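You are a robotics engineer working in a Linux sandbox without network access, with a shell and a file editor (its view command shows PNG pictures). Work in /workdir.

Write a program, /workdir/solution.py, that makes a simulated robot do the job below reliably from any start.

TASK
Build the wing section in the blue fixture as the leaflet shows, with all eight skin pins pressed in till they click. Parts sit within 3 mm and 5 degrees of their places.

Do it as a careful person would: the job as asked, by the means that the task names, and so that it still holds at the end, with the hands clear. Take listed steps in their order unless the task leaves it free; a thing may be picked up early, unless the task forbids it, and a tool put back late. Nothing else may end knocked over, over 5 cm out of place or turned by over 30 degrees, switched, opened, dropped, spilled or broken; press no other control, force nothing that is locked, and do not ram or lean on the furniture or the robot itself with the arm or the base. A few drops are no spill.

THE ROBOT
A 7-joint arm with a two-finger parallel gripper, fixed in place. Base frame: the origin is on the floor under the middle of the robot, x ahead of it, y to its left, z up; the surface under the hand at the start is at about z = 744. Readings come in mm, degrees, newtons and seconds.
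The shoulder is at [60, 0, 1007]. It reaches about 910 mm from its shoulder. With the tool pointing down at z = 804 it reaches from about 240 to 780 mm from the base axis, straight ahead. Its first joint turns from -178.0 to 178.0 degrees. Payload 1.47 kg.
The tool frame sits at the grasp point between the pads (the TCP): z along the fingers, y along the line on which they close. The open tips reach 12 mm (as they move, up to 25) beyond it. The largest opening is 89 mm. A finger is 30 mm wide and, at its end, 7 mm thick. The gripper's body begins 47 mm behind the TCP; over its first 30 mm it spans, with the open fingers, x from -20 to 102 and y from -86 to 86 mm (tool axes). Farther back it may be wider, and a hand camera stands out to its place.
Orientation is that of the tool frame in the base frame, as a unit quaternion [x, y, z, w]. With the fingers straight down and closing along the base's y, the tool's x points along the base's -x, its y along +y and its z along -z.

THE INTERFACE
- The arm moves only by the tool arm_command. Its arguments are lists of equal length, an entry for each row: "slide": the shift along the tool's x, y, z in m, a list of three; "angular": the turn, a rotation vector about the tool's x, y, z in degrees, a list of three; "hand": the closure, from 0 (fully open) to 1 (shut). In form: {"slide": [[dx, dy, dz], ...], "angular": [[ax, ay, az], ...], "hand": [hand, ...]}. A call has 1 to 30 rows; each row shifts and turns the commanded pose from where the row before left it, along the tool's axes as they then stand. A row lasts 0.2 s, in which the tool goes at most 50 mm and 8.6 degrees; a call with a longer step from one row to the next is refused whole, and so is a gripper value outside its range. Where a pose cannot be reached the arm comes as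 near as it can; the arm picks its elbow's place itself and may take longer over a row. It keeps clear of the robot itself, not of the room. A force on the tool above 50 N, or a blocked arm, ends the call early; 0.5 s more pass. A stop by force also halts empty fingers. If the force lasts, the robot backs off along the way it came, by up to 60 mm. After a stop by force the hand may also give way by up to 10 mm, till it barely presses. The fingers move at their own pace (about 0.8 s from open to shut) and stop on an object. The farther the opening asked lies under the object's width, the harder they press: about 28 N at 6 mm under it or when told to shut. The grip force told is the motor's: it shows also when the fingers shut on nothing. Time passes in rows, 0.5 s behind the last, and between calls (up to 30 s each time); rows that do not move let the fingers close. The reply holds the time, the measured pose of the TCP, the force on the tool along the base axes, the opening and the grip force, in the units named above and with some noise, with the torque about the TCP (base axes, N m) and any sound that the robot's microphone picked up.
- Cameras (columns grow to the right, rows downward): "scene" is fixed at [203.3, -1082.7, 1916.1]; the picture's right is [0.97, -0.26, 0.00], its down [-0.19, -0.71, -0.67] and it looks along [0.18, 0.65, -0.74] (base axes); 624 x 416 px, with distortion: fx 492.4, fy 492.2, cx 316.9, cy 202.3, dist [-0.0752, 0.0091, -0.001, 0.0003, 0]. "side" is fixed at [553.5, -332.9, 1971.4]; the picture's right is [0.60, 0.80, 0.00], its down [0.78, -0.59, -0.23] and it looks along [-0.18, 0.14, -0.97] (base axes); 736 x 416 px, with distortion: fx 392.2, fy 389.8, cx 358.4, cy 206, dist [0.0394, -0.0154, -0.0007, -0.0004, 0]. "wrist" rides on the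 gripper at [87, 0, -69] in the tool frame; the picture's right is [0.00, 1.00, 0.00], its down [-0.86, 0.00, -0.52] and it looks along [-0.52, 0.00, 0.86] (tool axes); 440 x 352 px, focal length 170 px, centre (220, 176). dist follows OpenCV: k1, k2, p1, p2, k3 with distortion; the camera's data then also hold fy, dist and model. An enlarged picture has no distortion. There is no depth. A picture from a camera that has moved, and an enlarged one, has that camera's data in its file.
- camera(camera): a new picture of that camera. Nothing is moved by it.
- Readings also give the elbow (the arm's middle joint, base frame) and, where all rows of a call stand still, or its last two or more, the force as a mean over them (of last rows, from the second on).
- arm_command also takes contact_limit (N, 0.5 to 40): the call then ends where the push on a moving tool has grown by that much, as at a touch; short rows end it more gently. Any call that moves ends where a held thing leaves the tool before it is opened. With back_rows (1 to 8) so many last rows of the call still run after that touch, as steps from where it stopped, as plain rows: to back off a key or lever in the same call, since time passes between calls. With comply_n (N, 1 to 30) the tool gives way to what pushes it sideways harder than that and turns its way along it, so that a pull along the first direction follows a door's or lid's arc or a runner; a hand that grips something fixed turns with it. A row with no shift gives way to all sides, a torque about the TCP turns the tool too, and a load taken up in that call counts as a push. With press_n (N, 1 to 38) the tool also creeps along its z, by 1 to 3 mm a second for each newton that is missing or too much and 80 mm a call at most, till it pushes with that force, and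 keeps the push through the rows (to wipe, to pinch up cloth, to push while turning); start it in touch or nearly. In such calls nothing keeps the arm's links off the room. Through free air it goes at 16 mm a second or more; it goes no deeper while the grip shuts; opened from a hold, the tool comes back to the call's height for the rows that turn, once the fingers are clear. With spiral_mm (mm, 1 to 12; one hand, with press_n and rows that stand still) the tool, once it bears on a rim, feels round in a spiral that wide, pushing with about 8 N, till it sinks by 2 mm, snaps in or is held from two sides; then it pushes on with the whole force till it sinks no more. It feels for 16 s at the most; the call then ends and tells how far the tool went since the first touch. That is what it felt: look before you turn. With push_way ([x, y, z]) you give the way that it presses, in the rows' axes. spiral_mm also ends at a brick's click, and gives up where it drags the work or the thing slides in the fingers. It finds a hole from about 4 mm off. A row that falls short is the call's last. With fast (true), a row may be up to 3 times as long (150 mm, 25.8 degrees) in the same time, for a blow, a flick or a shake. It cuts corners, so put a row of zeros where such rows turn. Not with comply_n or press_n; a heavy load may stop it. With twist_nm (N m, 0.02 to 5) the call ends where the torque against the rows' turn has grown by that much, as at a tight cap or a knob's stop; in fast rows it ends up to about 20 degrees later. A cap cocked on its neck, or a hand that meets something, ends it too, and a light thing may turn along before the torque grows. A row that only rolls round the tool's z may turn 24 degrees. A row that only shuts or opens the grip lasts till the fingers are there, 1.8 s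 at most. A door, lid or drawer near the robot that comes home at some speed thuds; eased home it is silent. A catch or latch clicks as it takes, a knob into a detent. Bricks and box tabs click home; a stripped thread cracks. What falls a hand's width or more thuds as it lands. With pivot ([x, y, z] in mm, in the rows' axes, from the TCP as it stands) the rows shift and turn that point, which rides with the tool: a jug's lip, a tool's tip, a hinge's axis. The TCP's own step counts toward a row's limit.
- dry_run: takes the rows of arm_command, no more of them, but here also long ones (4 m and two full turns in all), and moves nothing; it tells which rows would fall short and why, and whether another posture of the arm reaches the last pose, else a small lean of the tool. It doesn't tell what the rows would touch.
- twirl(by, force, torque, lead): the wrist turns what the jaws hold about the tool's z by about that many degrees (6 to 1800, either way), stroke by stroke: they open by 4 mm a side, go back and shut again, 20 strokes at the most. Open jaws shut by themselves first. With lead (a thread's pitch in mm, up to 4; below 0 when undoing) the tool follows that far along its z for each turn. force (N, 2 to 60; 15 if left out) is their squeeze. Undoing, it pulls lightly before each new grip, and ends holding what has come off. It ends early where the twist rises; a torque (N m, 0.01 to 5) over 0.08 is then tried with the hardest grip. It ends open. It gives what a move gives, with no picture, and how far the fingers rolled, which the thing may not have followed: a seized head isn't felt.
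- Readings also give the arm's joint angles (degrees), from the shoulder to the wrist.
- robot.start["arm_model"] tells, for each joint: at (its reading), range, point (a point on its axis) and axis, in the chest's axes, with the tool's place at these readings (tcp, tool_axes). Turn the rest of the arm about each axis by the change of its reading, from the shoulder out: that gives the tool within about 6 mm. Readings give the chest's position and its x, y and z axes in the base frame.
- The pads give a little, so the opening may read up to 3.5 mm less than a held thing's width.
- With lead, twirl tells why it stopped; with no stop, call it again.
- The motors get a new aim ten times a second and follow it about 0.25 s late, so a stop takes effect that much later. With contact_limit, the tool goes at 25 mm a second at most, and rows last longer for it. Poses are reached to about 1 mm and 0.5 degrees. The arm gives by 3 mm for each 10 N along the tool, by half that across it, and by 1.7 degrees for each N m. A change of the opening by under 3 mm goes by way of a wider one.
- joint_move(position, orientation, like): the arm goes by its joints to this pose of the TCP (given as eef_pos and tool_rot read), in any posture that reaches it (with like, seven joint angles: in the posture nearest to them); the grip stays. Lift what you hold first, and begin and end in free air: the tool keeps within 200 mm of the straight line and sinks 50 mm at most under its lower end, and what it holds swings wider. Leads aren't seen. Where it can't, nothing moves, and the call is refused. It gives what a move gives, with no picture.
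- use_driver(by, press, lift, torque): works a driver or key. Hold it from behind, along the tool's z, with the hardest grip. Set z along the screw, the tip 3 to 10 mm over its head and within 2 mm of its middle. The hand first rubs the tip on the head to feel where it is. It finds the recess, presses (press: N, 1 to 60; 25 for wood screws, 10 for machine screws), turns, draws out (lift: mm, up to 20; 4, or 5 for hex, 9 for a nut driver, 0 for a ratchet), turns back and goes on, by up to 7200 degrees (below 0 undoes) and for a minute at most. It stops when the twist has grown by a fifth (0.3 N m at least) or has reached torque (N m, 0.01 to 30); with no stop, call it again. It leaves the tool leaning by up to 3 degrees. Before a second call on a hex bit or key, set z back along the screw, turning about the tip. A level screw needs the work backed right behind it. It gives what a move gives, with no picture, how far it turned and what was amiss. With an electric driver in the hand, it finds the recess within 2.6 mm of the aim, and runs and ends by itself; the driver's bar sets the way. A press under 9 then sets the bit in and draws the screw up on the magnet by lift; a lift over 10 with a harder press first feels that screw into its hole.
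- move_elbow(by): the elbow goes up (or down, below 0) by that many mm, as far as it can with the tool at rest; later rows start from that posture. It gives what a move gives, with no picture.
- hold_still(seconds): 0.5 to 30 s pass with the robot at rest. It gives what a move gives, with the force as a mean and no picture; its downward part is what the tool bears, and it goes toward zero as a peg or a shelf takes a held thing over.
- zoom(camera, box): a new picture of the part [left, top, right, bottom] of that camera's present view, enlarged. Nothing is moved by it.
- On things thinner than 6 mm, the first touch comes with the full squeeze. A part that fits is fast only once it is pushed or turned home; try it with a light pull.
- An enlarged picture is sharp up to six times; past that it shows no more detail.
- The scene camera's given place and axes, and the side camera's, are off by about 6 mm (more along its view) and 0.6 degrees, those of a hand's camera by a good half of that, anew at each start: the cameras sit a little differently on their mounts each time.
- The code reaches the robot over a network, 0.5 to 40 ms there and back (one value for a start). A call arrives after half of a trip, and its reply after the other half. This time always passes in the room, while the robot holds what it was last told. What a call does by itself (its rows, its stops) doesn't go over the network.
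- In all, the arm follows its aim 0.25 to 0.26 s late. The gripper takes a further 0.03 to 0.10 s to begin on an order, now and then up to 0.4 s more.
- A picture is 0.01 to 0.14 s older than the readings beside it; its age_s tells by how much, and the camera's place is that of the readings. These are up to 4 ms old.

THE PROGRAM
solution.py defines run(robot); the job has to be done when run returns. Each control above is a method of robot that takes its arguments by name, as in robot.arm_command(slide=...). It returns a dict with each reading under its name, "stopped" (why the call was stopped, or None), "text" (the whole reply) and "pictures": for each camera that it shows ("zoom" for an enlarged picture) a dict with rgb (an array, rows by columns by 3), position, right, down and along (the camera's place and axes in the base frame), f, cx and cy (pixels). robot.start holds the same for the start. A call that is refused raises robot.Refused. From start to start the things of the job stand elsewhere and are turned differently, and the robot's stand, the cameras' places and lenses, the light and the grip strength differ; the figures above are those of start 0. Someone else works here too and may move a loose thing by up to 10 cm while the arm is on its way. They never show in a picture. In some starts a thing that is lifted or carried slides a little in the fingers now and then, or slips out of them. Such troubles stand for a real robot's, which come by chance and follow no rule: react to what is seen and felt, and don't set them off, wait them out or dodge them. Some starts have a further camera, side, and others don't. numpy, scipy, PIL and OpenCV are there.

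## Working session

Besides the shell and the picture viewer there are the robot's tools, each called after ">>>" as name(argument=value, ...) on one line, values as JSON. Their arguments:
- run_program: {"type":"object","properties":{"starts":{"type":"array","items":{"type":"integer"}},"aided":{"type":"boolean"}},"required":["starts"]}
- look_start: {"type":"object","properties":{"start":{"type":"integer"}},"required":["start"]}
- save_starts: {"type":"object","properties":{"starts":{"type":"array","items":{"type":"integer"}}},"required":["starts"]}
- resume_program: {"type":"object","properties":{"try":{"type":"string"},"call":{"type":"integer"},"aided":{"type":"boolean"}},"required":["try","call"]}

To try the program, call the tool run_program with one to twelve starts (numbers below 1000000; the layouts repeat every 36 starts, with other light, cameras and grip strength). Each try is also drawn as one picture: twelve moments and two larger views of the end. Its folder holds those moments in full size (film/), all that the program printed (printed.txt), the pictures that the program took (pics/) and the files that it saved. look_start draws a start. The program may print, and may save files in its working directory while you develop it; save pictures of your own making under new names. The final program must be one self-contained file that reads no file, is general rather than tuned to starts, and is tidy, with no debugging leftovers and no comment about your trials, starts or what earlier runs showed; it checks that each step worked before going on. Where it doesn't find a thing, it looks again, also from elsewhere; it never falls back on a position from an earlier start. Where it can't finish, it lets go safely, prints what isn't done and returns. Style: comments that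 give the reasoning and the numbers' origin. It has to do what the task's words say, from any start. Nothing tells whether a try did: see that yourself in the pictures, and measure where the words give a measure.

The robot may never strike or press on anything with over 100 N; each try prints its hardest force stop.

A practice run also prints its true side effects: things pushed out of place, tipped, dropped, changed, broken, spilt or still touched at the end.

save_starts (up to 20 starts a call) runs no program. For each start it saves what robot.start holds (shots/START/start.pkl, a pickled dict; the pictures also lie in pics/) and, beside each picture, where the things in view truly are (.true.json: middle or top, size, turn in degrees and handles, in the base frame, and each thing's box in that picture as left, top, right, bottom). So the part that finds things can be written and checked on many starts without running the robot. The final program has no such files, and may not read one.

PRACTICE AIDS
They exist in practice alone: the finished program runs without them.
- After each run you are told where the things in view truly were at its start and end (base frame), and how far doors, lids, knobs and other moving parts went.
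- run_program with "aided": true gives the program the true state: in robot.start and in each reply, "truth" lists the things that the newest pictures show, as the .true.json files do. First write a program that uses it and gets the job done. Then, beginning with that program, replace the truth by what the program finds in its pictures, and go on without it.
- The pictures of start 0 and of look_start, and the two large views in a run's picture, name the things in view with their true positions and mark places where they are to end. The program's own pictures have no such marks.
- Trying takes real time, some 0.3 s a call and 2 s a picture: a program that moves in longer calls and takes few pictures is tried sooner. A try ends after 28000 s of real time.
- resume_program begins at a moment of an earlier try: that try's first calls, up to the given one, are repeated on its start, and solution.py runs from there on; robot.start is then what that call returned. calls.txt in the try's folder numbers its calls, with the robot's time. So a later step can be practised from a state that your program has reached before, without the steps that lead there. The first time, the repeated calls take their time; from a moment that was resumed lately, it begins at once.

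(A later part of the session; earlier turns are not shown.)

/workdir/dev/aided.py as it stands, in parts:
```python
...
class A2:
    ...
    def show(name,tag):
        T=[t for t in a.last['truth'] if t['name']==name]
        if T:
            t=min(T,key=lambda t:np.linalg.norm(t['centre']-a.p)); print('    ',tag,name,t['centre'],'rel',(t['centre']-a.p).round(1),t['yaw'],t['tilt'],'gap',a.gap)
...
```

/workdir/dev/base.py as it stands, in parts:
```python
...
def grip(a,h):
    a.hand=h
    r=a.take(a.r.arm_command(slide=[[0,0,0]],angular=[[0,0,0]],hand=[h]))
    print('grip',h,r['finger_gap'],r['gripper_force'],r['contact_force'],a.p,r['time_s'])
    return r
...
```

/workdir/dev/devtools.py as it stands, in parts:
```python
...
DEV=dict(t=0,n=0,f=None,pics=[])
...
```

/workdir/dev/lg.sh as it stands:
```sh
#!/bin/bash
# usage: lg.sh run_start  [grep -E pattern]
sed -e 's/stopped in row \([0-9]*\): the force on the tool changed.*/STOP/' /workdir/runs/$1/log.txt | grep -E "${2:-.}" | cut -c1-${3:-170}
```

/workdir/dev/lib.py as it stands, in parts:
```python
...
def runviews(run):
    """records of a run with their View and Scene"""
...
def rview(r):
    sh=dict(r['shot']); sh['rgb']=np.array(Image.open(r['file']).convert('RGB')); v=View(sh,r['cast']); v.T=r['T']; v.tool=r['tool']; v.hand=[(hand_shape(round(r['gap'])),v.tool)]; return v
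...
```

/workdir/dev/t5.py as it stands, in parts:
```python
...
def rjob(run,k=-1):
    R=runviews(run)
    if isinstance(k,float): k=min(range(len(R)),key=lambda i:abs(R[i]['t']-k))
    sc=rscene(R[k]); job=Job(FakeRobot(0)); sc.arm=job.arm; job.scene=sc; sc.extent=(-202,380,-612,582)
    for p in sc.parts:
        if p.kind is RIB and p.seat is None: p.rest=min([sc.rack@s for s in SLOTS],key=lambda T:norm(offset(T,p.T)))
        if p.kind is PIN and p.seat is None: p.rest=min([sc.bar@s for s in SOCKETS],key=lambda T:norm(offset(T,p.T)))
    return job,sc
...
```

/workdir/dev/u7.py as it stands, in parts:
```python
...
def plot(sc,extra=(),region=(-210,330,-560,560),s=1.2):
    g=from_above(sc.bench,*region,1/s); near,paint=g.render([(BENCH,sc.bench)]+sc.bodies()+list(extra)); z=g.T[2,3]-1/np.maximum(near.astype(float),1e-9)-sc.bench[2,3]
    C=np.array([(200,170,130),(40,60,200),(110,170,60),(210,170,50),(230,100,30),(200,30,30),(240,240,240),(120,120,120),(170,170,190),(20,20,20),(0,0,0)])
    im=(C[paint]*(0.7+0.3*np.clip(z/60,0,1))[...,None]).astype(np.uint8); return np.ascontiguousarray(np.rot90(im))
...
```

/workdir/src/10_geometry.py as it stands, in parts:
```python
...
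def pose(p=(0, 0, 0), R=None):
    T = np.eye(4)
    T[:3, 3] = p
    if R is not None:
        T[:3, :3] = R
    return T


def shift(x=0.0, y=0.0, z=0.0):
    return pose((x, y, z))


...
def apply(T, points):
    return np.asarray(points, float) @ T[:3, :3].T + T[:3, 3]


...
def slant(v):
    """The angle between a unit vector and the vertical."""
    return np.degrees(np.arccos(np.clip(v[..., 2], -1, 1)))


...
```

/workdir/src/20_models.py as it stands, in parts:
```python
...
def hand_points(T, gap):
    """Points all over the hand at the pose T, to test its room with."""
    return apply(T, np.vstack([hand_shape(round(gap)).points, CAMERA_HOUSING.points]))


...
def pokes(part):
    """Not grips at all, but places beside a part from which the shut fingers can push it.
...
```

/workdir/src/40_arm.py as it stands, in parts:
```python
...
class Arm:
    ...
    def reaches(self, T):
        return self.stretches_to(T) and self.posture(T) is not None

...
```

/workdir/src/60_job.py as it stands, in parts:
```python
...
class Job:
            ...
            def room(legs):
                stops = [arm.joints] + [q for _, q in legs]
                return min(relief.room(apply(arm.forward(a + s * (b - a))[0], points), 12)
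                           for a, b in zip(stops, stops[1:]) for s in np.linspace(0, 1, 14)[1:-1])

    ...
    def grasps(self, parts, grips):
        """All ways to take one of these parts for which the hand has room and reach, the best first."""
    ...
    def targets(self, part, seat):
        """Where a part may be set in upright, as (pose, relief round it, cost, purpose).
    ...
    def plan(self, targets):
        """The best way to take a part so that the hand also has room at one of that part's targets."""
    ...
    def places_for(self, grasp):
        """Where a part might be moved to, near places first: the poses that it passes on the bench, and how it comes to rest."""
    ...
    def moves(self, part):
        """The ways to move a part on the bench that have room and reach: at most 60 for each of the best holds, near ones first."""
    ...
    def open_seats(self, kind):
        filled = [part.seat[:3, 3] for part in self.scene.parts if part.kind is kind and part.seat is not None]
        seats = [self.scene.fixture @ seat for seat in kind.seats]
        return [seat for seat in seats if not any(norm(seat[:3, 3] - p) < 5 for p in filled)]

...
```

>>> run_program(starts=[365,366,373,374,378,379,362,363], aided=true)

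```text
start 365: the program ran to its end; ended at 609 s after 431 calls; force stops 0; side effects: none; picture: runs/031_start365/film.png
truly, at the start (base frame, mm): wing rib middle [552.0, 388.0, 773.0], turned -90.0 degrees; wing rib middle [552.0, 354.0, 773.0], turned -90.0 degrees; wing rib middle [552.0, 320.0, 773.0], turned -90.0 degrees; wing rib middle [552.0, 286.0, 773.0], turned -90.0 degrees; wing rib middle [552.0, 252.0, 773.0], turned -90.0 degrees; wing spar middle [570.0, -141.0, 758.0], turned 0.0 degrees; stringer middle [548.0, 421.0, 746.0], turned 2.0 degrees; wing spar middle [494.0, -191.0, 758.0], turned -174.0 degrees; stringer middle [688.0, 507.0, 746.0], turned 176.0 degrees; skin panel middle [523.0, -304.0, 754.0], turned -1.0 degrees; skin pin middle [424.0, -402.0, 771.0], turned 0.0 degrees; skin pin middle [460.0, -402.0, 771.0], turned 0.0 degrees; skin pin middle [496.0, -402.0, 771.0], turned 0.0 degrees; skin pin middle [532.0, -402.0, 771.0], turned 0.0 degrees; skin pin middle [568.0, -402.0, 771.0], turned 0.0 degrees; skin pin middle [604.0, -402.0, 771.0], turned 0.0 degrees
truly, at the end (base frame, mm): wing rib middle [563.0, 151.0, 777.0], turned -90.0 degrees; wing rib middle [563.0, 103.0, 777.0], turned -90.0 degrees; wing rib middle [563.0, 55.0, 777.0], turned -90.0 degrees; wing rib middle [563.0, 7.0, 777.0], turned -90.0 degrees; wing rib middle [562.0, -41.0, 777.0], turned -90.0 degrees; wing spar middle [610.0, 55.0, 784.0], turned 90.0 degrees; stringer middle [548.0, 421.0, 746.0], turned 3.0 degrees; wing spar middle [473.0, 473.0, 747.0], turned 4.0 degrees; stringer middle [604.0, 562.0, 746.0], turned 176.0 degrees; skin panel middle [523.0, -304.0, 754.0], turned -1.0 degrees;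 skin pin middle [424.0, -402.0, 771.0], turned 0.0 degrees; skin pin middle [460.0, -402.0, 771.0], turned 0.0 degrees; skin pin middle [496.0, -402.0, 771.0], turned 0.0 degrees; skin pin middle [532.0, -402.0, 771.0], turned 0.0 degrees; skin pin middle [568.0, -402.0, 771.0], turned 0.0 degrees; skin pin middle [604.0, -402.0, 771.0], turned 0.0 degrees
Trying again: the spar slipped out of the fingers
Trying again: the fingers shut to 0.2 mm, not on the spar
Trying again: the fingers met something on the way down to a stringer
Stopping: there is no way to take the next spar
Traceback (most recent call last):
  File "solution.py", line 1930, in run
    job.build()
    ~~~~~~~~~^^
  File "solution.py", line 1906, in build
    self.fit_in(kind, self.open_seats(kind)[0])
    ~~~~~~~~~~~^^^^^^^^^^^^^^^^^^^^^^^^^^^^^^^^
  File "solution.py", line 1863, in fit_in
    grasp = self.approach(kind, seat)
  File "solution.py", line 1612, in approach
    grasp = self.choose(wanted, seat)
  File "solution.py", line 1600, in choose
    raise GiveUp(f"there is no way to take the next {kind.name}")
<run_path>.GiveUp: there is no way to take the next spar
Not in place: 1 x spar, 2 x stringer, 1 x skin, 8 x pin

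start 366: the program ran to its end; ended at 435 s after 311 calls; force stops 0; side effects: none; picture: runs/031_start366/film.png
truly, at the start (base frame, mm): wing rib middle [502.0, 388.0, 773.0], turned -90.0 degrees; wing rib middle [502.0, 354.0, 773.0], turned -90.0 degrees; wing rib middle [502.0, 320.0, 773.0], turned -90.0 degrees; wing rib middle [502.0, 286.0, 773.0], turned -90.0 degrees; wing rib middle [502.0, 252.0, 773.0], turned -90.0 degrees; wing spar middle [448.0, -126.0, 758.0], turned -173.0 degrees; stringer middle [590.0, 430.0, 746.0], turned -1.0 degrees; wing spar middle [657.0, -46.0, 758.0], turned 88.0 degrees; stringer middle [513.0, 548.0, 746.0], turned 159.0 degrees; skin panel middle [496.0, -288.0, 754.0], turned -178.0 degrees; skin pin middle [374.0, -402.0, 771.0], turned 0.0 degrees; skin pin middle [410.0, -402.0, 771.0], turned 0.0 degrees; skin pin middle [446.0, -402.0, 771.0], turned 0.0 degrees; skin pin middle [482.0, -402.0, 771.0], turned 0.0 degrees; skin pin middle [518.0, -402.0, 771.0], turned 0.0 degrees; skin pin middle [554.0, -402.0, 771.0], turned 0.0 degrees
truly, at the end (base frame, mm): wing rib middle [512.0, 151.0, 777.0], turned -90.0 degrees; wing rib middle [512.0, 103.0, 777.0], turned -90.0 degrees; wing rib middle [512.0, 55.0, 777.0], turned -90.0 degrees; wing rib middle [513.0, 7.0, 777.0], turned -90.0 degrees; wing rib middle [513.0, -41.0, 777.0], turned -90.0 degrees; wing spar middle [440.0, 55.0, 784.0], turned 90.0 degrees; stringer middle [590.0, 430.0, 746.0], turned -1.0 degrees; wing spar middle [560.0, 55.0, 784.0], turned -90.0 degrees; stringer middle [513.0, 548.0, 746.0], turned 159.0 degrees; skin panel middle [496.0, -288.0, 754.0], turned -178.0 degrees; skin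 pin middle [374.0, -402.0, 771.0], turned 0.0 degrees; skin pin middle [410.0, -402.0, 771.0], turned 0.0 degrees; skin pin middle [446.0, -402.0, 771.0], turned 0.0 degrees; skin pin middle [482.0, -402.0, 771.0], turned 0.0 degrees; skin pin middle [518.0, -402.0, 771.0], turned 0.0 degrees; skin pin middle [554.0, -402.0, 771.0], turned 0.0 degrees
Trying again: the spar slipped out of the fingers
Trying again: the fingers shut to 28.8 mm, not on the spar
Trying again: the spar does not sit in its place
Not in place: 2 x stringer, 1 x skin, 8 x pin

start 373: the program ran to its end; ended at 411 s after 307 calls; force stops 0; side effects: none; picture: runs/031_start373/film.png
truly, at the start (base frame, mm): wing rib middle [502.0, 438.0, 773.0], turned -90.0 degrees; wing rib middle [502.0, 404.0, 773.0], turned -90.0 degrees; wing rib middle [502.0, 370.0, 773.0], turned -90.0 degrees; wing rib middle [502.0, 336.0, 773.0], turned -90.0 degrees; wing rib middle [502.0, 302.0, 773.0], turned -90.0 degrees; wing spar middle [560.0, -74.0, 758.0], turned 12.0 degrees; stringer middle [486.0, 484.0, 746.0], turned 0.0 degrees; wing spar middle [500.0, -129.0, 758.0], turned 0.0 degrees; stringer middle [438.0, 565.0, 746.0], turned 154.0 degrees; skin panel middle [522.0, -239.0, 754.0], turned 4.0 degrees; skin pin middle [374.0, -352.0, 771.0], turned 0.0 degrees; skin pin middle [410.0, -352.0, 771.0], turned 0.0 degrees; skin pin middle [446.0, -352.0, 771.0], turned 0.0 degrees; skin pin middle [482.0, -352.0, 771.0], turned 0.0 degrees; skin pin middle [518.0, -352.0, 771.0], turned 0.0 degrees; skin pin middle [554.0, -352.0, 771.0], turned 0.0 degrees
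truly, at the end (base frame, mm): wing rib middle [512.0, 201.0, 777.0], turned -90.0 degrees; wing rib middle [512.0, 153.0, 777.0], turned -90.0 degrees; wing rib middle [512.0, 105.0, 777.0], turned -90.0 degrees; wing rib middle [512.0, 57.0, 777.0], turned -90.0 degrees; wing rib middle [512.0, 9.0, 777.0], turned -90.0 degrees; wing spar middle [560.0, 106.0, 784.0], turned 90.0 degrees; stringer middle [486.0, 484.0, 746.0], turned 0.0 degrees; wing spar middle [440.0, 105.0, 784.0], turned 90.0 degrees; stringer middle [438.0, 565.0, 746.0], turned 154.0 degrees; skin panel middle [522.0, -239.0, 754.0], turned 4.0 degrees; skin pin middle [374.0, -352.0, 771.0], turned 0.0 degrees; skin pin middle [410.0, -352.0, 771.0], turned 0.0 degrees; skin pin middle [446.0, -352.0, 771.0], turned 0.0 degrees; skin pin middle [482.0, -352.0, 771.0], turned 0.0 degrees; skin pin middle [518.0, -352.0, 771.0], turned 0.0 degrees; skin pin middle [554.0, -352.0, 771.0], turned 0.0 degrees
Trying again: the spar slipped out of the fingers
Not in place: 2 x stringer, 1 x skin, 8 x pin

start 374: the program ran to its end; ended at 453 s after 327 calls; force stops 0; side effects: none; picture: runs/031_start374/film.png
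truly, at the start (base frame, mm): wing rib middle [185.0, 593.0, 773.0], turned -45.0 degrees; wing rib middle [211.0, 570.0, 773.0], turned -45.0 degrees; wing rib middle [235.0, 546.0, 773.0], turned -45.0 degrees; wing rib middle [259.0, 522.0, 773.0], turned -45.0 degrees; wing rib middle [283.0, 498.0, 773.0], turned -45.0 degrees; wing spar middle [524.0, 224.0, 758.0], turned -141.0 degrees; stringer middle [130.0, 613.0, 746.0], turned 49.0 degrees; wing spar middle [600.0, 226.0, 758.0], turned 43.0 degrees; stringer middle [111.0, 700.0, 746.0], turned 63.0 degrees; skin panel middle [673.0, 120.0, 754.0], turned 52.0 degrees; skin pin middle [655.0, -55.0, 771.0], turned 45.0 degrees; skin pin middle [680.0, -30.0, 771.0], turned 45.0 degrees; skin pin middle [706.0, -4.0, 771.0], turned 45.0 degrees; skin pin middle [731.0, 21.0, 771.0], turned 45.0 degrees; skin pin middle [757.0, 47.0, 771.0], turned 45.0 degrees; skin pin middle [782.0, 72.0, 771.0], turned 45.0 degrees
truly, at the end (base frame, mm): wing rib middle [361.0, 434.0, 777.0], turned -45.0 degrees; wing rib middle [396.0, 400.0, 777.0], turned -45.0 degrees; wing rib middle [429.0, 366.0, 777.0], turned -45.0 degrees; wing rib middle [463.0, 332.0, 777.0], turned -45.0 degrees; wing rib middle [497.0, 298.0, 777.0], turned -45.0 degrees; wing spar middle [463.0, 400.0, 784.0], turned -45.0 degrees; stringer middle [130.0, 614.0, 746.0], turned 48.0 degrees; wing spar middle [378.0, 314.0, 784.0], turned -45.0 degrees; stringer middle [111.0, 700.0, 746.0], turned 63.0 degrees; skin panel middle [673.0, 120.0, 754.0], turned 52.0 degrees; skin pin middle [655.0, -55.0, 771.0], turned 45.0 degrees; skin pin middle [680.0, -30.0, 771.0], turned 45.0 degrees; skin pin middle [706.0, -4.0,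 771.0], turned 45.0 degrees; skin pin middle [731.0, 21.0, 771.0], turned 45.0 degrees; skin pin middle [757.0, 47.0, 771.0], turned 45.0 degrees; skin pin middle [782.0, 72.0, 771.0], turned 45.0 degrees
Trying again: the spar slipped out of the fingers
Trying again: stopped on the way: the held thing left the tool; the commanded pose is now the measured one
Not in place: 2 x stringer, 1 x skin, 8 x pin

start 378: the program ran to its end; ended at 356 s after 281 calls; force stops 0; side effects: none; picture: runs/031_start378/film.png
truly, at the start (base frame, mm): wing rib middle [402.0, 338.0, 773.0], turned -90.0 degrees; wing rib middle [402.0, 304.0, 773.0], turned -90.0 degrees; wing rib middle [402.0, 270.0, 773.0], turned -90.0 degrees; wing rib middle [402.0, 236.0, 773.0], turned -90.0 degrees; wing rib middle [402.0, 202.0, 773.0], turned -90.0 degrees; wing spar middle [368.0, -171.0, 758.0], turned 7.0 degrees; stringer middle [446.0, 402.0, 746.0], turned -4.0 degrees; wing spar middle [418.0, -240.0, 758.0], turned 0.0 degrees; stringer middle [504.0, 478.0, 746.0], turned -19.0 degrees; skin panel middle [404.0, -351.0, 754.0], turned -3.0 degrees; skin pin middle [274.0, -452.0, 771.0], turned 0.0 degrees; skin pin middle [310.0, -452.0, 771.0], turned 0.0 degrees; skin pin middle [346.0, -452.0, 771.0], turned 0.0 degrees; skin pin middle [382.0, -452.0, 771.0], turned 0.0 degrees; skin pin middle [418.0, -452.0, 771.0], turned 0.0 degrees; skin pin middle [454.0, -452.0, 771.0], turned 0.0 degrees
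truly, at the end (base frame, mm): wing rib middle [413.0, 53.0, 777.0], turned -90.0 degrees; wing rib middle [413.0, 5.0, 777.0], turned -90.0 degrees; wing rib middle [413.0, 101.0, 777.0], turned -90.0 degrees; wing rib middle [413.0, -43.0, 777.0], turned -90.0 degrees; wing rib middle [412.0, -91.0, 777.0], turned -90.0 degrees; wing spar middle [460.0, 5.0, 784.0], turned -90.0 degrees; stringer middle [446.0, 402.0, 746.0], turned -4.0 degrees; wing spar middle [543.0, 11.0, 756.0], turned 90.0 degrees; stringer middle [504.0, 478.0, 746.0], turned -19.0 degrees; skin panel middle [404.0, -351.0, 754.0], turned -3.0 degrees; skin pin middle [274.0, -452.0, 771.0], turned 0.0 degrees; skin pin middle [310.0, -452.0, 771.0], turned 0.0 degrees; skin pin middle [346.0, -452.0, 771.0], turned 0.0 degrees; skin pin middle [382.0, -452.0, 771.0], turned 0.0 degrees; skin pin middle [418.0, -452.0, 771.0], turned 0.0 degrees; skin pin middle [454.0, -452.0, 771.0], turned 0.0 degrees
Trying again: stopped on the way: the held thing left the tool; the commanded pose is now the measured one
Trying again: the spar slipped out of the fingers
Stopping: there is no way to take the next spar
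Traceback (most recent call last):
  File "solution.py", line 1930, in run
    job.build()
    ~~~~~~~~~^^
  File "solution.py", line 1906, in build
    self.fit_in(kind, self.open_seats(kind)[0])
    ~~~~~~~~~~~^^^^^^^^^^^^^^^^^^^^^^^^^^^^^^^^
  File "solution.py", line 1863, in fit_in
    grasp = self.approach(kind, seat)
  File "solution.py", line 1612, in approach
    grasp = self.choose(wanted, seat)
  File "solution.py", line 1600, in choose
    raise GiveUp(f"there is no way to take the next {kind.name}")
<run_path>.GiveUp: there is no way to take the next spar
Not in place: 1 x spar, 2 x stringer, 1 x skin, 8 x pin

start 379: the program ran to its end; ended at 455 s after 342 calls; force stops 0; side effects: none; picture: runs/031_start379/film.png
truly, at the start (base frame, mm): wing rib middle [452.0, 388.0, 773.0], turned -90.0 degrees; wing rib middle [452.0, 354.0, 773.0], turned -90.0 degrees; wing rib middle [452.0, 320.0, 773.0], turned -90.0 degrees; wing rib middle [452.0, 286.0, 773.0], turned -90.0 degrees; wing rib middle [454.0, 252.0, 773.0], turned -90.0 degrees; wing spar middle [509.0, -113.0, 758.0], turned 3.0 degrees; stringer middle [506.0, 425.0, 746.0], turned 0.0 degrees; wing spar middle [472.0, -166.0, 758.0], turned -3.0 degrees; stringer middle [462.0, 525.0, 746.0], turned -7.0 degrees; skin panel middle [432.0, -289.0, 754.0], turned -5.0 degrees; skin pin middle [324.0, -402.0, 771.0], turned 0.0 degrees; skin pin middle [360.0, -402.0, 771.0], turned 0.0 degrees; skin pin middle [396.0, -402.0, 771.0], turned 0.0 degrees; skin pin middle [432.0, -402.0, 771.0], turned 0.0 degrees; skin pin middle [468.0, -402.0, 771.0], turned 0.0 degrees; skin pin middle [504.0, -402.0, 771.0], turned 0.0 degrees
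truly, at the end (base frame, mm): wing rib middle [463.0, 151.0, 777.0], turned -90.0 degrees; wing rib middle [463.0, 103.0, 777.0], turned -90.0 degrees; wing rib middle [463.0, 55.0, 777.0], turned -90.0 degrees; wing rib middle [463.0, 7.0, 777.0], turned -90.0 degrees; wing rib middle [463.0, -41.0, 777.0], turned -90.0 degrees; wing spar middle [510.0, 55.0, 784.0], turned 90.0 degrees; stringer middle [506.0, 428.0, 746.0], turned -1.0 degrees; wing spar middle [390.0, 54.0, 784.0], turned -90.0 degrees; stringer middle [462.0, 525.0, 746.0], turned -7.0 degrees; skin panel middle [432.0, -289.0, 754.0], turned -5.0 degrees; skin pin middle [324.0, -402.0, 771.0], turned 0.0 degrees; skin pin middle [360.0, -402.0, 771.0], turned 0.0 degrees; skin pin middle [396.0, -402.0, 771.0], turned 0.0 degrees; skin pin middle [432.0, -402.0, 771.0], turned 0.0 degrees; skin pin middle [468.0, -402.0, 771.0], turned 0.0 degrees; skin pin middle [504.0, -402.0, 771.0], turned 0.0 degrees
Trying again: the spar slipped out of the fingers
Trying again: the fingers shut to 0.0 mm, not on the spar
Not in place: 2 x stringer, 1 x skin, 8 x pin

start 362: the program ran to its end; ended at 389 s after 293 calls; force stops 0; side effects: none; picture: runs/031_start362/film.png
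truly, at the start (base frame, mm): wing rib middle [452.0, 388.0, 773.0], turned -90.0 degrees; wing rib middle [452.0, 354.0, 773.0], turned -90.0 degrees; wing rib middle [452.0, 320.0, 773.0], turned -90.0 degrees; wing rib middle [452.0, 286.0, 773.0], turned -90.0 degrees; wing rib middle [452.0, 252.0, 773.0], turned -90.0 degrees; wing spar middle [396.0, -119.0, 758.0], turned -4.0 degrees; stringer middle [469.0, 547.0, 746.0], turned 162.0 degrees; wing spar middle [434.0, -170.0, 758.0], turned 2.0 degrees; stringer middle [535.0, 447.0, 746.0], turned -8.0 degrees; skin panel middle [440.0, -278.0, 754.0], turned -1.0 degrees; skin pin middle [324.0, -402.0, 771.0], turned 0.0 degrees; skin pin middle [360.0, -402.0, 771.0], turned 0.0 degrees; skin pin middle [396.0, -402.0, 771.0], turned 0.0 degrees; skin pin middle [432.0, -402.0, 771.0], turned 0.0 degrees; skin pin middle [468.0, -402.0, 771.0], turned 0.0 degrees; skin pin middle [504.0, -402.0, 771.0], turned 0.0 degrees
truly, at the end (base frame, mm): wing rib middle [462.0, 151.0, 777.0], turned -90.0 degrees; wing rib middle [462.0, 103.0, 777.0], turned -90.0 degrees; wing rib middle [462.0, 55.0, 777.0], turned -90.0 degrees; wing rib middle [462.0, 7.0, 777.0], turned -90.0 degrees; wing rib middle [462.0, -41.0, 777.0], turned -90.0 degrees; wing spar middle [389.0, 55.0, 784.0], turned -90.0 degrees; stringer middle [469.0, 547.0, 746.0], turned 162.0 degrees; wing spar middle [509.0, 56.0, 784.0], turned -90.0 degrees; stringer middle [535.0, 447.0, 746.0], turned -8.0 degrees; skin panel middle [440.0, -278.0, 754.0], turned -1.0 degrees; skin pin middle [324.0, -402.0, 771.0], turned 0.0 degrees; skin pin middle [360.0, -402.0, 771.0], turned 0.0 degrees; skin pin middle [396.0, -402.0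, 771.0], turned 0.0 degrees; skin pin middle [432.0, -402.0, 771.0], turned 0.0 degrees; skin pin middle [468.0, -402.0, 771.0], turned 0.0 degrees; skin pin middle [504.0, -402.0, 771.0], turned 0.0 degrees
Trying again: the spar slipped out of the fingers
Not in place: 2 x stringer, 1 x skin, 8 x pin

start 363: the program ran to its end; ended at 452 s after 328 calls; force stops 0; side effects: none; picture: runs/031_start363/film.png
truly, at the start (base frame, mm): wing rib middle [402.0, 338.0, 773.0], turned -90.0 degrees; wing rib middle [402.0, 304.0, 773.0], turned -90.0 degrees; wing rib middle [402.0, 270.0, 773.0], turned -90.0 degrees; wing rib middle [402.0, 236.0, 773.0], turned -90.0 degrees; wing rib middle [402.0, 202.0, 773.0], turned -90.0 degrees; wing spar middle [441.0, -195.0, 758.0], turned 0.0 degrees; stringer middle [376.0, 483.0, 746.0], turned -11.0 degrees; wing spar middle [400.0, -229.0, 758.0], turned 0.0 degrees; stringer middle [524.0, 386.0, 746.0], turned 0.0 degrees; skin panel middle [492.0, -345.0, 754.0], turned -174.0 degrees; skin pin middle [274.0, -452.0, 771.0], turned 0.0 degrees; skin pin middle [310.0, -452.0, 771.0], turned 0.0 degrees; skin pin middle [346.0, -452.0, 771.0], turned 0.0 degrees; skin pin middle [382.0, -452.0, 771.0], turned 0.0 degrees; skin pin middle [418.0, -452.0, 771.0], turned 0.0 degrees; skin pin middle [454.0, -452.0, 771.0], turned 0.0 degrees
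truly, at the end (base frame, mm): wing rib middle [412.0, 101.0, 777.0], turned -90.0 degrees; wing rib middle [412.0, 53.0, 777.0], turned -90.0 degrees; wing rib middle [412.0, 5.0, 777.0], turned -90.0 degrees; wing rib middle [412.0, -43.0, 777.0], turned -90.0 degrees; wing rib middle [412.0, -91.0, 777.0], turned -90.0 degrees; wing spar middle [340.0, 5.0, 784.0], turned -90.0 degrees; stringer middle [376.0, 483.0, 746.0], turned -11.0 degrees; wing spar middle [460.0, 6.0, 784.0], turned 90.0 degrees; stringer middle [524.0, 386.0, 746.0], turned 0.0 degrees; skin panel middle [492.0, -345.0, 754.0], turned -174.0 degrees; skin pin middle [274.0, -452.0, 771.0], turned 0.0 degrees; skin pin middle [310.0, -452.0, 771.0], turned 0.0 degrees; skin pin middle [346.0, -452.0, 771.0], turned 0.0 degrees; skin pin middle [382.0, -452.0, 771.0], turned 0.0 degrees; skin pin middle [418.0, -452.0, 771.0], turned 0.0 degrees; skin pin middle [454.0, -452.0, 771.0], turned 0.0 degrees
Trying again: stopped on the way: the held thing left the tool; the commanded pose is now the measured one
Trying again: the spar slipped out of the fingers
Not in place: 2 x stringer, 1 x skin, 8 x pin
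```

```bash
cd /workdir; for k in 365 366 373 374 378 379 362 363; do echo == $k; dev/lg.sh 031_start$k "DROP|hunt|ASIDE|STAND|SETBACK|plan spar" 170; done
```

```text
== 365
142.9 plan spar -56. -246. -12  grip 24. 0. 35  z 0. -0. -1  w 14 roll 0 slant 0 open 28 cost 0.51
160.4 DROP tail
164.8 SETBACK the spar slipped out of the fingers
190.0 hunt spar 167.76 -6.33 -5.44 -0.95 -0. 0.32 0.88
190.0 ASIDE spar 168. -6. -5  grip -141. -18. 21  z -0. 0.8 -0.6 w 0 roll 0 slant 20 open 0 cost 15.04 drag 168. 94. -5  
235.6 hunt spar 169.26 87.67 -4.95 -1. -0.02 -0. 0.85
235.6 ASIDE spar 169. 88. -5  grip -90. 18. 18  z 0. -1. -0  w 36 roll 0 slant 0 open 50 cost 8.16 drag 196. 73. -5  
275.7 hunt spar 195.38 73.69 -4.95 -1. -0.02 -0. 0.83
275.7 ASIDE spar 195. 74. -5  grip 0. -18. 18  z 0. 1. -0  w 36 roll 0 slant 0 open 50 cost 0.40 carry -0. 372. 16  
325.2 hunt spar -1.01 374.17 6.34 -0. -0.93 0.37 0.88
325.2 plan spar -1. 374. 6  grip -24. -0. 35  z 0. 0. -1  w 14 roll 40 slant 28 open 71 cost 11.25
341.4 SETBACK the fingers shut to 0.2 mm, not on the spar
367.5 hunt spar -0.16 420.52 -4.95 0.09 -1. 0. 0.81
367.5 ASIDE spar -0. 421. -5  grip 141. -19. 6  z -0. 1. 0  w 0 roll 0 slant 0 open 0 cost 15.71 drag 29. 427. -5  
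406.4 hunt spar 28.49 421.77 -4.95 0.05 -1. 0. 0.85
406.4 ASIDE spar 28. 422. -5  grip 114. 23. 18  z 0.4 -0.9 0. w 36 roll 0 slant 25 open 41 cost 15.27 drag -31. 427. -5  
448.9 hunt spar -30.46 426.43 -4.95 0.05 -1. -0. 0.80
448.9 plan spar 20. -196. -12  grip 24. 0. 35  z 0. -0. -1  w 14 roll 0 slant 0 open 28 cost 0.44
477.3 ASIDE stringer 139. 453. -6  grip 107. -0. 26  z -0.4 0. -0.9 w 12 roll 0 slant 25 open 22 cost 5.79 drag 112. 507. -6  
490.0 SETBACK the fingers met something on the way down to a stringer
512.0 hunt stringer 137.56 451.79 -6. 0. 0. 1  0.89
535.4 hunt spar -78.33 436.48 -4.95 0.07 -1. 0. 0.81
535.4 ASIDE stringer 138. 452. -6  grip -59. 0. 26  z 0.4 -0. -0.9 w 12 roll 0 slant 25 open 26 cost 4.31 drag 55. 508. -6  
578.4 hunt stringer 54.19 507.43 -6. -0. -0. 1  0.91
601.8 hunt spar -78.55 436.4 -4.95 0.07 -1. 0. 0.80
== 366
149.5 plan spar -51. -180. -12  grip -24. -0. 35  z 0. 0. -1  w 14 roll 0 slant 0 open 28 cost 1.13
170.9 DROP tail
175.3 SETBACK the spar slipped out of the fingers
200.5 hunt spar 153.02 -20.18 -10.49 -0.32 0.01 0.95 0.86
224.9 hunt spar 162.92 -101.37 -12. 0. -0. 1  0.73
224.9 plan spar 153. -20. -10  grip 18. 0. 46  z 0.3 -0. -1. w 14 roll 22 slant 15 open 47 cost 8.72
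258.0 SETBACK the fingers shut to 28.8 mm, not on the spar
285.5 hunt spar 147.38 -19.27 -12. 0. 0. 1  0.75
315.1 hunt spar 158.55 -101.26 -12. -0. 0. 1  0.76
315.1 plan spar 159. -101. -12  grip -72. -0. 35  z 0. 0. -1  w 14 roll 0 slant 0 open 28 cost 3.64
352.8 SETBACK the spar does not sit in its place
375.8 hunt spar 57.57 -10.31 31.03 0.06 -0.01 1. 0.78
375.8 plan spar 58. -10. 31  grip 28. 0. 46  z -0.2 -0. -1. w 14 roll 0 slant 10 open 28 cost 2.96
404.9 plan spar 147. -19. -12  grip 42. 0. 44  z 0. -0. -1  w 14 roll 0 slant 0 open 28 cost 2.40
== 373
141.0 plan spar -0. -234. -12  grip 24. 0. 35  z 0. -0. -1  w 14 roll 0 slant 0 open 28 cost 0.44
157.7 DROP tail
162.0 SETBACK the spar slipped out of the fingers
188.4 hunt spar 177.91 -18.89 -4.95 -1. 0. -0  0.83
188.4 plan spar 59. -179. -12  grip 24. 0. 44  z 0. -0. -1  w 14 roll 0 slant 0 open 28 cost 1.36
242.5 hunt spar 177.99 -18.72 -4.95 -1. 0. -0  0.81
242.5 ASIDE spar 178. -19. -5  grip 141. 19. 6  z 0. -1. 0  w 0 roll 0 slant 0 open 0 cost 12.52 drag 187. 41. -5  
282.7 hunt spar 175.85 42.71 -4.95 -1. -0.07 0. 0.83
282.7 ASIDE spar 176. 43. -5  grip 134. 23. 18  z -0.4 -0.9 0. w 36 roll 0 slant 25 open 41 cost 15.54 drag 182. 13. -5  
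328.1 hunt spar 182.46 13.25 -4.95 -1. -0.08 0. 0.82
328.1 ASIDE spar 182. 13. -5  grip 48. 18. 18  z 0. -1. -0  w 36 roll 0 slant 0 open 41 cost 7.94 carry -0. 159. 16  
379.2 hunt spar -0.31 161.18 -12. -0. 0. 1  0.88
379.2 plan spar -0. 161. -12  grip -54. -0. 44  z 0. 0. -1  w 14 roll 0 slant 0 open 21 cost 4.37
== 374
148.9 plan spar 34. -220. -11  grip 24. 0. 35  z 0. -0. -1  w 14 roll 0 slant 0 open 28 cost 0.46
167.6 DROP tail
172.1 SETBACK the spar slipped out of the fingers
201.1 hunt spar 170.07 -10.36 -4.95 -0.71 -0.7 0. 0.76
201.1 ASIDE spar 170. -10. -5  grip -141. 23. 15  z -0. -0.9 -0.3 w 0 roll 0 slant 20 open 0 cost 15.06 drag 169. -160. -5  
247.2 hunt spar 168.18 -156.99 -4.95 -0.73 -0.68 0. 0.82
247.2 ASIDE spar 168. -157. -5  grip 24. 18. 18  z 0. -1. 0  w 36 roll 0 slant 0 open 50 cost 1.38 carry -30. 159. 17  
298.7 hunt spar -30.36 161.49 -12. 0. 0. 1  0.88
298.7 plan spar -21. -167. -12  grip -36. -0. 44  z 0. 0. -1  w 14 roll 0 slant 0 open 28 cost 2.54
323.9 plan spar -30. 161. -12  grip -72. -0. 44  z 0. 0. -1  w 14 roll 0 slant 0 open 28 cost 4.93
342.3 SETBACK stopped on the way: the held thing left the tool; the commanded pose is now the measured one
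365.9 hunt spar -15.85 67.01 57.15 0.42 0.91 -0.01 0.85
365.9 ASIDE spar -16. 67. 57  grip 0. -18. 18  z 0. 1. -0  w 36 roll 0 slant 1 open 50 cost 0.47 carry -0. 372. 17  
417.2 hunt spar 0.26 369.05 -12. 0. 0. 1  0.81
417.2 plan spar 0. 369. -12  grip -24. -0. 44  z 0. 0. -1  w 14 roll 0 slant 0 open 28 cost 1.43
== 378
86.2 SETBACK stopped on the way: the held thing left the tool; the commanded pose is now the measured one
108.4 hunt rib 18.54 173.62 13.19 0.19 0.98 -0.01 0.80
108.4 STAND rib 19. 174. 13  grip 0. -29. 50  z -0. 0.8 -0.6 w 27.20 roll 0 slant 40 open 32 cost 13.72 carry 9. 231. -4  
217.0 plan spar 18. -246. -12  grip 24. 0. 35  z 0. -0. -1  w 14 roll 0 slant 0 open 28 cost 0.52
233.9 DROP tail
238.3 SETBACK the spar slipped out of the fingers
264.3 hunt spar 155.54 6.47 -6.82 -0.8 -0. 0.6 0.82
264.3 plan spar -32. -176. -12  grip -24. -0. 35  z 0. 0. -1  w 14 roll 0 slant 0 open 28 cost 1.07
345.2 hunt spar 157.63 6.63 -6.44 -0.83 -0. 0.56 0.82
== 379
146.0 plan spar 22. -221. -11  grip -24. -0. 35  z 0. 0. -1  w 14 roll 0 slant 0 open 28 cost 0.45
162.3 DROP tail
166.8 SETBACK the spar slipped out of the fingers
191.1 hunt spar 181.75 34.53 -4.95 -1. 0.05 -0. 0.87
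191.1 ASIDE spar 182. 35. -5  grip 124. -18. 18  z 0. 1. -0  w 36 roll 0 slant 0 open 43 cost 10.31 drag 183. 65. -5  
233.0 hunt spar 188.72 161.67 -4.95 -1. 0.05 0. 0.87
233.0 ASIDE spar 189. 162. -5  grip -0. 18. 18  z 0. -1. -0  w 36 roll 0 slant 0 open 46 cost 0.83 carry -0. 371. 16  
280.4 hunt spar 0.01 373.27 6.17 -0. -0.92 0.39 0.91
280.4 plan spar 0. 373. 6  grip -24. -0. 41  z 0. 0. -1  w 14 roll 30 slant 37 open 62 cost 10.73
298.3 SETBACK the fingers shut to 0.0 mm, not on the spar
324.3 hunt spar -1.13 393.97 6.96 0.05 -1. -0. 0.85
348.9 hunt stringer 55.86 373.46 -6. -0. 0. 1  0.95
348.9 ASIDE spar -1. 394. 7  grip -24. -18. 18  z 0. 1. 0  w 36 roll 0 slant 0 open 50 cost 1.23 carry -30. 159. 16  
395.1 hunt spar -29.12 159.96 -12. 0. 0. 1  0.94
395.1 plan spar 59. -168. -12  grip 24. 0. 44  z 0. -0. -1  w 14 roll 0 slant 0 open 28 cost 1.35
420.8 plan spar -29. 160. -12  grip 72. 0. 44  z 0. -0. -1  w 14 roll 0 slant 0 open 28 cost 4.85
== 362
145.4 plan spar -16. -225. -11  grip 24. 0. 35  z 0. -0. -1  w 14 roll 0 slant 0 open 28 cost 0.49
162.7 DROP tail
167.3 SETBACK the spar slipped out of the fingers
191.8 hunt spar 177.39 13.11 -4.95 -1. 0.01 0. 0.78
191.8 ASIDE spar 177. 13. -5  grip -141. -19. 6  z -0. 1. 0  w 0 roll 0 slant 0 open 0 cost 12.54 drag 186. 72. -5  
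233.0 hunt spar 175.45 72.05 -4.95 -1. -0.08 0. 0.84
233.0 ASIDE spar 175. 72. -5  grip 110. -18. 18  z 0. 1. -0  w 36 roll 0 slant 0 open 50 cost 8.55 drag 203. 59. -5  
275.0 hunt spar 201.36 58.82 -4.95 -1. -0.07 0. 0.86
275.0 ASIDE spar 201. 59. -5  grip 0. -18. 18  z 0. 1. -0  w 36 roll 0 slant 0 open 50 cost 0.42 carry -1. 371. 16  
321.7 hunt spar -0.59 370.77 -12. 0. 0. 1  0.85
321.7 plan spar -1. 371. -12  grip -24. -0. 44  z 0. 0. -1  w 14 roll 0 slant 0 open 28 cost 1.49
349.2 plan spar -41. -175. -12  grip 24. 0. 44  z 0. -0. -1  w 14 roll 0 slant 0 open 28 cost 2.08
356.2 plan spar -54. -174. -12  grip 24. 0. 44  z 0. -0. -1  w 14 roll 0 slant 0 open 28 cost 2.08
== 363
89.9 SETBACK stopped on the way: the held thing left the tool; the commanded pose is now the measured one
114.5 hunt rib -0.26 -0.02 0.13 0. -0. 1  0.92
173.8 plan spar 41. -200. -12  grip 24. 0. 35  z 0. -0. -1  w 14 roll 0 slant 0 open 21 cost 1.99
190.7 DROP tail
195.2 SETBACK the spar slipped out of the fingers
220.5 hunt spar 177.49 -6.13 -4.95 -1. 0.01 0. 0.82
220.5 plan spar 0. -234. -11  grip 24. 0. 35  z 0. -0. -1  w 14 roll 0 slant 0 open 28 cost 0.53
274.3 hunt spar 177.54 -6.29 -4.95 -1. 0.01 -0. 0.82
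274.3 ASIDE spar 178. -6. -5  grip 141. 23. 15  z 0. -0.9 -0.3 w 0 roll 0 slant 20 open 0 cost 15.08 drag 171. 144. -5  
320.9 hunt spar 174.17 135.91 -4.95 -1. -0.01 0. 0.82
320.9 ASIDE spar 174. 136. -5  grip 141. 23. 15  z 0. -0.9 -0.3 w 0 roll 0 slant 20 open 0 cost 18.00 drag 173. 236. -5  
364.5 hunt spar 171.51 235.55 -4.95 -1. -0.03 -0. 0.84
364.5 ASIDE spar 172. 236. -5  grip -58. 23. 18  z 0.4 -0.9 -0. w 36 roll 0 slant 25 open 50 cost 7.43 carry -0. 159. 17  
416.6 hunt spar 0.63 160.29 -12. 0. -0. 1  0.91
416.6 plan spar 1. 160. -12  grip 54. 0. 44  z 0. -0. -1  w 14 roll 0 slant 0 open 21 cost 4.98
```

```bash
cd /workdir; export OMP_NUM_THREADS=1 OPENBLAS_NUM_THREADS=1; dev/lg.sh 031_start379 "." 170 | awk '$1>185 && $1<235' | grep -v blob | head -30; cat > dev/v5.py <<'E'
exec(open('dev/u7.py').read().rsplit("if __name__",1)[0])
ims=[]
for pat,tt in (('031_start365',275.7),('031_start365',325.2),('031_start365',367.5),('031_start378',345.2)):
    R=runviews(pat); k=max(j for j in range(len(R)) if R[j]['t']<=tt+.06); job,sc=rjob(pat,min(k+1,len(R)-1))
    ims+=[plot(sc,s=.6),cv2.resize(rview(R[k-1]).rgb.astype(np.uint8),(405,324))]
show(ims,2)
E
python3 dev/v5.py
```

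```text
191.1  flat 0.87 0.87 -1. 0.05 0.01 
191.1  flat 0.78 0.78 1. -0.05 -0.01 
191.1 hunt spar 181.75 34.53 -4.95 -1. 0.05 -0. 0.87
191.1  truth-est -0.33 0.38 -0.01 87.00 90
191.1 ASIDE spar 182. 35. -5  grip 124. -18. 18  z 0. 1. -0  w 36 roll 0 slant 0 open 43 cost 10.31 drag 183. 65. -5  
197.3 hover spar -0.25 -0.06 -0.34 0.02 -0.01 0.16 0.96
197.3  truth-est -0.08 0.45 0.33 87.00 90
202.9 grasped 35.80 -0.5 0.2 0.4 -0.18 -0. 0.54 0. 0.23 -0. 
202.9 hold 0.41 0.1 0.23 0.02 0.24 -0.01 0.86
202.9  truth-est 97.01 -0.25 -0.07 87.00 90
220.6  flat 0.86 0.87 -1. 0.05 -0.01 
220.6  flat 0.76 0.76 1. -0.05 0. 
233.0  flat 0.87 0.87 -1. 0.05 -0. 
233.0  flat 0.77 0.77 1. -0.05 0. 
233.0 hunt spar 188.72 161.67 -4.95 -1. 0.05 0. 0.87
233.0  truth-est 0.44 -0.38 -0.04 87.00 90
233.0 ASIDE spar 189. 162. -5  grip -0. 18. 18  z 0. -1. -0  w 36 roll 0 slant 0 open 46 cost 0.83 carry -0. 371. 16  
```

View /workdir/pics/s1.png

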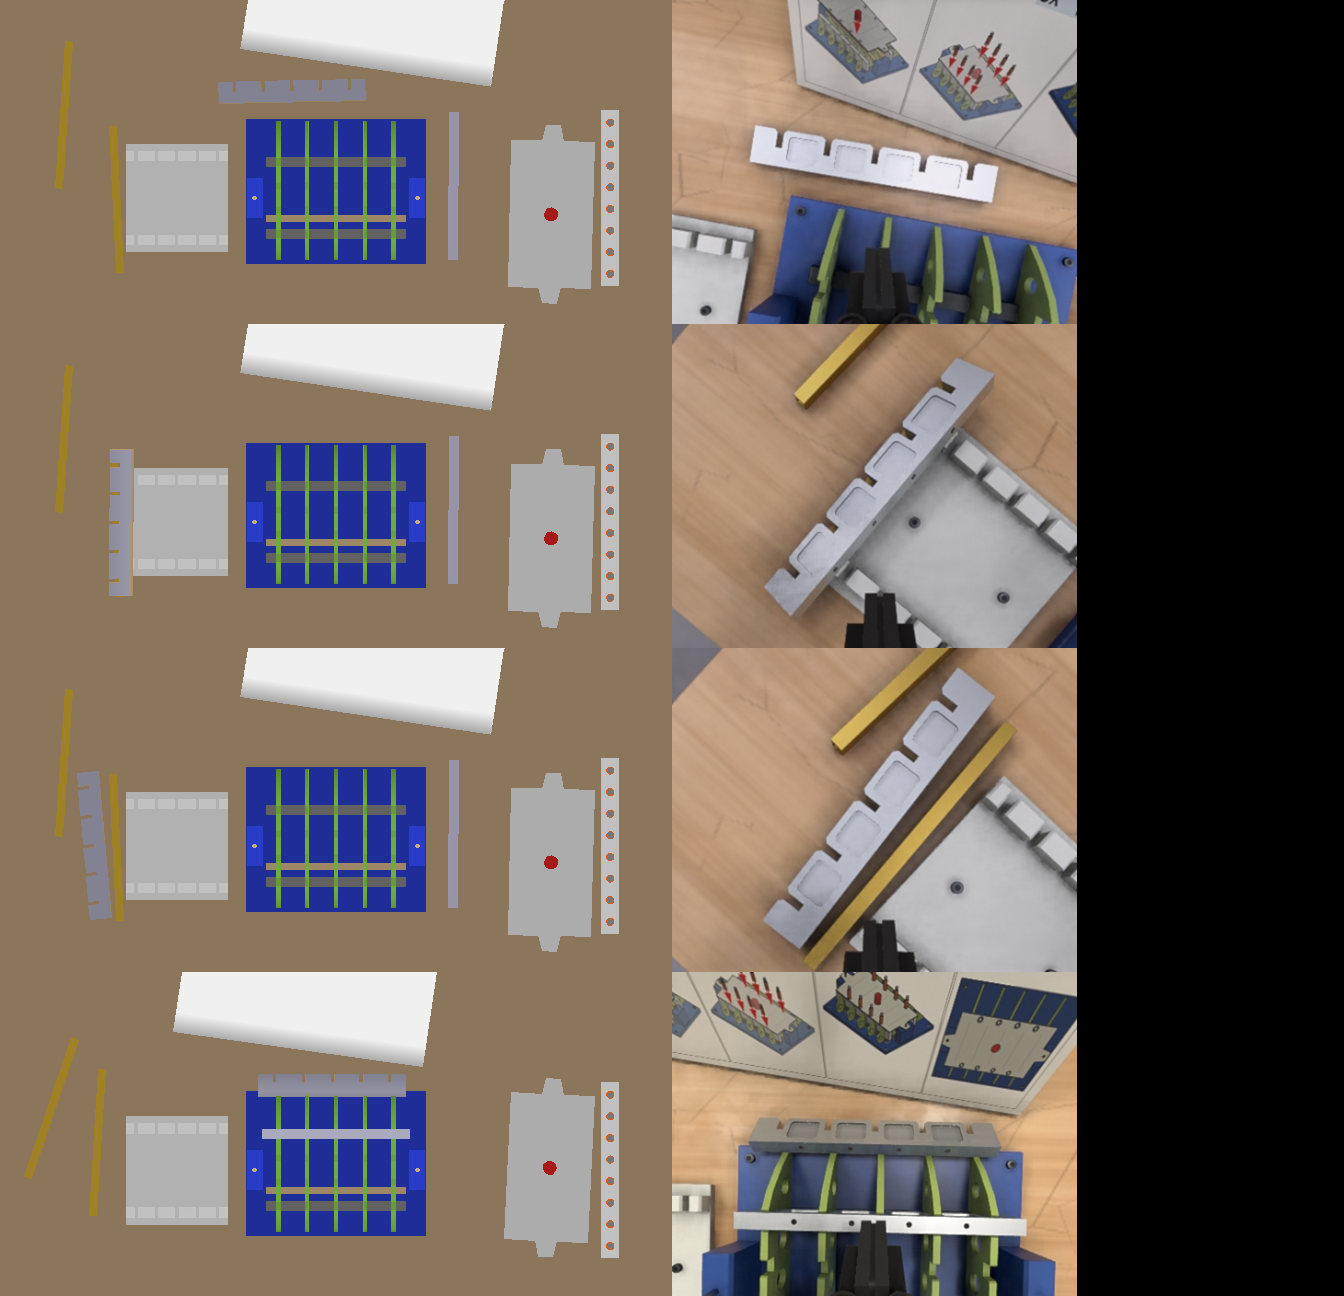

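```bash
cd /workdir; export OMP_NUM_THREADS=1 OPENBLAS_NUM_THREADS=1; cat > dev/v6.py <<'E'
exec(open('dev/u7.py').read().rsplit("if __name__",1)[0])
def at(pat,tt):
    R=runviews(pat); k=max(j for j in range(len(R)) if R[j]['t']<=tt+.06); job,sc=rjob(pat,min(k+1,len(R)-1)); F=inv(sc.fixture)
    part=[p for p in sc.parts if p.kind is SPAR and p.seat is None and slant(p.T[:3,2])>20][0]; part.rest=shift(z=100)@part.T; DEV['echo']=True
    return job,sc,part,F
if __name__=='__main__':
  for pat,tt in (('031_start365',275.7),('031_start379',233.0),('030_start341',251.2)):
    job,sc,part,F=at(pat,tt); relief=sc.relief(sc.bench,700,[part]); tg=job.targets(part,job.open_seats(SPAR)[0]); print(pat)
    for g in list(islice(job.grasps([part],SPAR.handles),2)):
        body=np.vstack([SPAR.shape.points,hand_points(g.grip.T,g.opening)])
        for path,out in islice(job.places_for(g),10):
            T=path[-1]@g.grip.T; now,part.T=part.T,out; w=job.plan({part:tg}); part.T=now
            print('  ',apply(F,out[:3,3]).round(),relief.room(apply(path[-1],SPAR.shape.points),8).round(1),relief.room(apply(path[-1],body),0).round(1),job.arm.reaches(T),job.arm.reaches(shift(z=100)@T),bool(w))
  job,sc,part,F=at('031_start378',345.2)
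  part.T=sc.fixture@pose((157.6,6.6,-6.4),(F@part.T)[:3,:3])
  print([(g.grip.T[:3,3].round(),g.grip.drag) for g in job.grasps([part],SPAR.handles+SPAR.grips)]); P=list(job.grasps([part],pokes(part))); print(len(P),[(round(g.grip.way),round(g.cost)) for g in P]); print(len(list(job.moves(part))))
  relief=sc.relief(sc.bench,700,[part]); print(relief.room(apply(part.T,SPAR.shape.points),0))
E
python3 dev/v6.py
```

```text
031_start365
   [ -0. 156.  -6.] -0.0 -45.3 True True True
   [ 30. 156.  -6.] -0.0 -38.3 True True True
   [-30. 156.  -6.] -0.0 -38.2 True True True
   [ 42. 156.  -6.] -0.0 -38.3 True True True
   [-42. 156.  -6.] -0.0 -38.2 True True True
   [ -0. 375.  -6.] -0.1 9.2 True True True
   [ 30. 375.  -6.] -0.1 9.2 True True True
   [-30. 375.  -6.] -0.1 9.2 True True True
   [ 42. 375.  -6.] -0.1 9.2 True True True
   [-42. 375.  -6.] -0.1 9.3 True True True
   [ -0. 156.  -6.] -0.0 -45.3 True True True
   [ 30. 156.  -6.] -0.0 -38.3 True True True
   [-30. 156.  -6.] -0.0 -38.2 True True True
   [ 42. 156.  -6.] -0.0 -38.3 True True True
   [-42. 156.  -6.] -0.0 -38.2 True True True
   [ -0. 375.  -6.] -0.1 9.2 True True True
   [ 30. 375.  -6.] -0.1 9.2 True True True
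   [-30. 375.  -6.] -0.1 9.2 True True True
   [ 42. 375.  -6.] -0.1 9.2 True True True
   [-42. 375.  -6.] -0.1 9.3 True True True
031_start379
   [ -0. 156.  -6.] 0.0 -38.6 True True True
   [ 30. 156.  -6.] 0.0 -38.6 True True True
   [-30. 156.  -6.] 0.0 -38.6 True True True
   [ 42. 156.  -6.] 0.0 -38.6 True True True
   [-42. 156.  -6.] 0.0 -38.6 True True True
   [ -0. 374.  -6.] -0.1 8.9 True True True
   [ 30. 374.  -6.] -0.1 8.9 True True True
   [-30. 374.  -6.] -0.1 8.9 True True True
   [ 42. 374.  -6.] -0.1 8.9 True True True
   [-42. 374.  -6.] -0.1 8.9 True True True
   [ -0. 156.  -6.] 0.0 -38.6 True True True
   [ 30. 156.  -6.] 0.0 -38.6 True True True
   [-30. 156.  -6.] 0.0 -38.6 True True True
   [ 42. 156.  -6.] 0.0 -38.6 True True True
   [-42. 156.  -6.] 0.0 -38.6 True True True
   [ -0. 374.  -6.] -0.1 8.9 True True True
   [ 30. 374.  -6.] -0.1 8.9 True True True
   [-30. 374.  -6.] -0.1 8.9 True True True
   [ 42. 374.  -6.] -0.1 8.9 True True True
   [-42. 374.  -6.] -0.1 8.9 True True True
030_start341
   [ -0. 156.  -6.] -0.1 -44.8 True True True
   [ 30. 156.  -6.] -0.1 -37.7 True True True
   [-30. 156.  -6.] -0.1 -37.7 True True True
   [ 42. 156.  -6.] -0.1 -37.7 True True True
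   [-42. 156.  -6.] -0.1 -37.6 True True True
   [ -0. 374.  -6.] -0.0 9.0 True True True
   [ 30. 374.  -6.] -0.0 9.0 True True True
   [-30. 374.  -6.] -0.0 9.0 True True True
   [ 42. 374.  -6.] -0.0 9.0 True True True
   [-42. 374.  -6.] -0.0 13.4 True True True
   [ -0. 156.  -6.] -0.1 -44.8 True True True
   [ 30. 156.  -6.] -0.1 -37.7 True True True
   [-30. 156.  -6.] -0.1 -37.7 True True True
   [ 42. 156.  -6.] -0.1 -37.7 True True True
   [-42. 156.  -6.] -0.1 -37.6 True True True
   [ -0. 374.  -6.] -0.0 9.0 True True True
   [ 30. 374.  -6.] -0.0 9.0 True True True
   [-30. 374.  -6.] -0.0 9.0 True True True
   [ 42. 374.  -6.] -0.0 9.0 True True True
   [-42. 374.  -6.] -0.0 13.4 True True True
[]
2 [(90, 15), (-90, 15)]
0
-40.1464264653315
```

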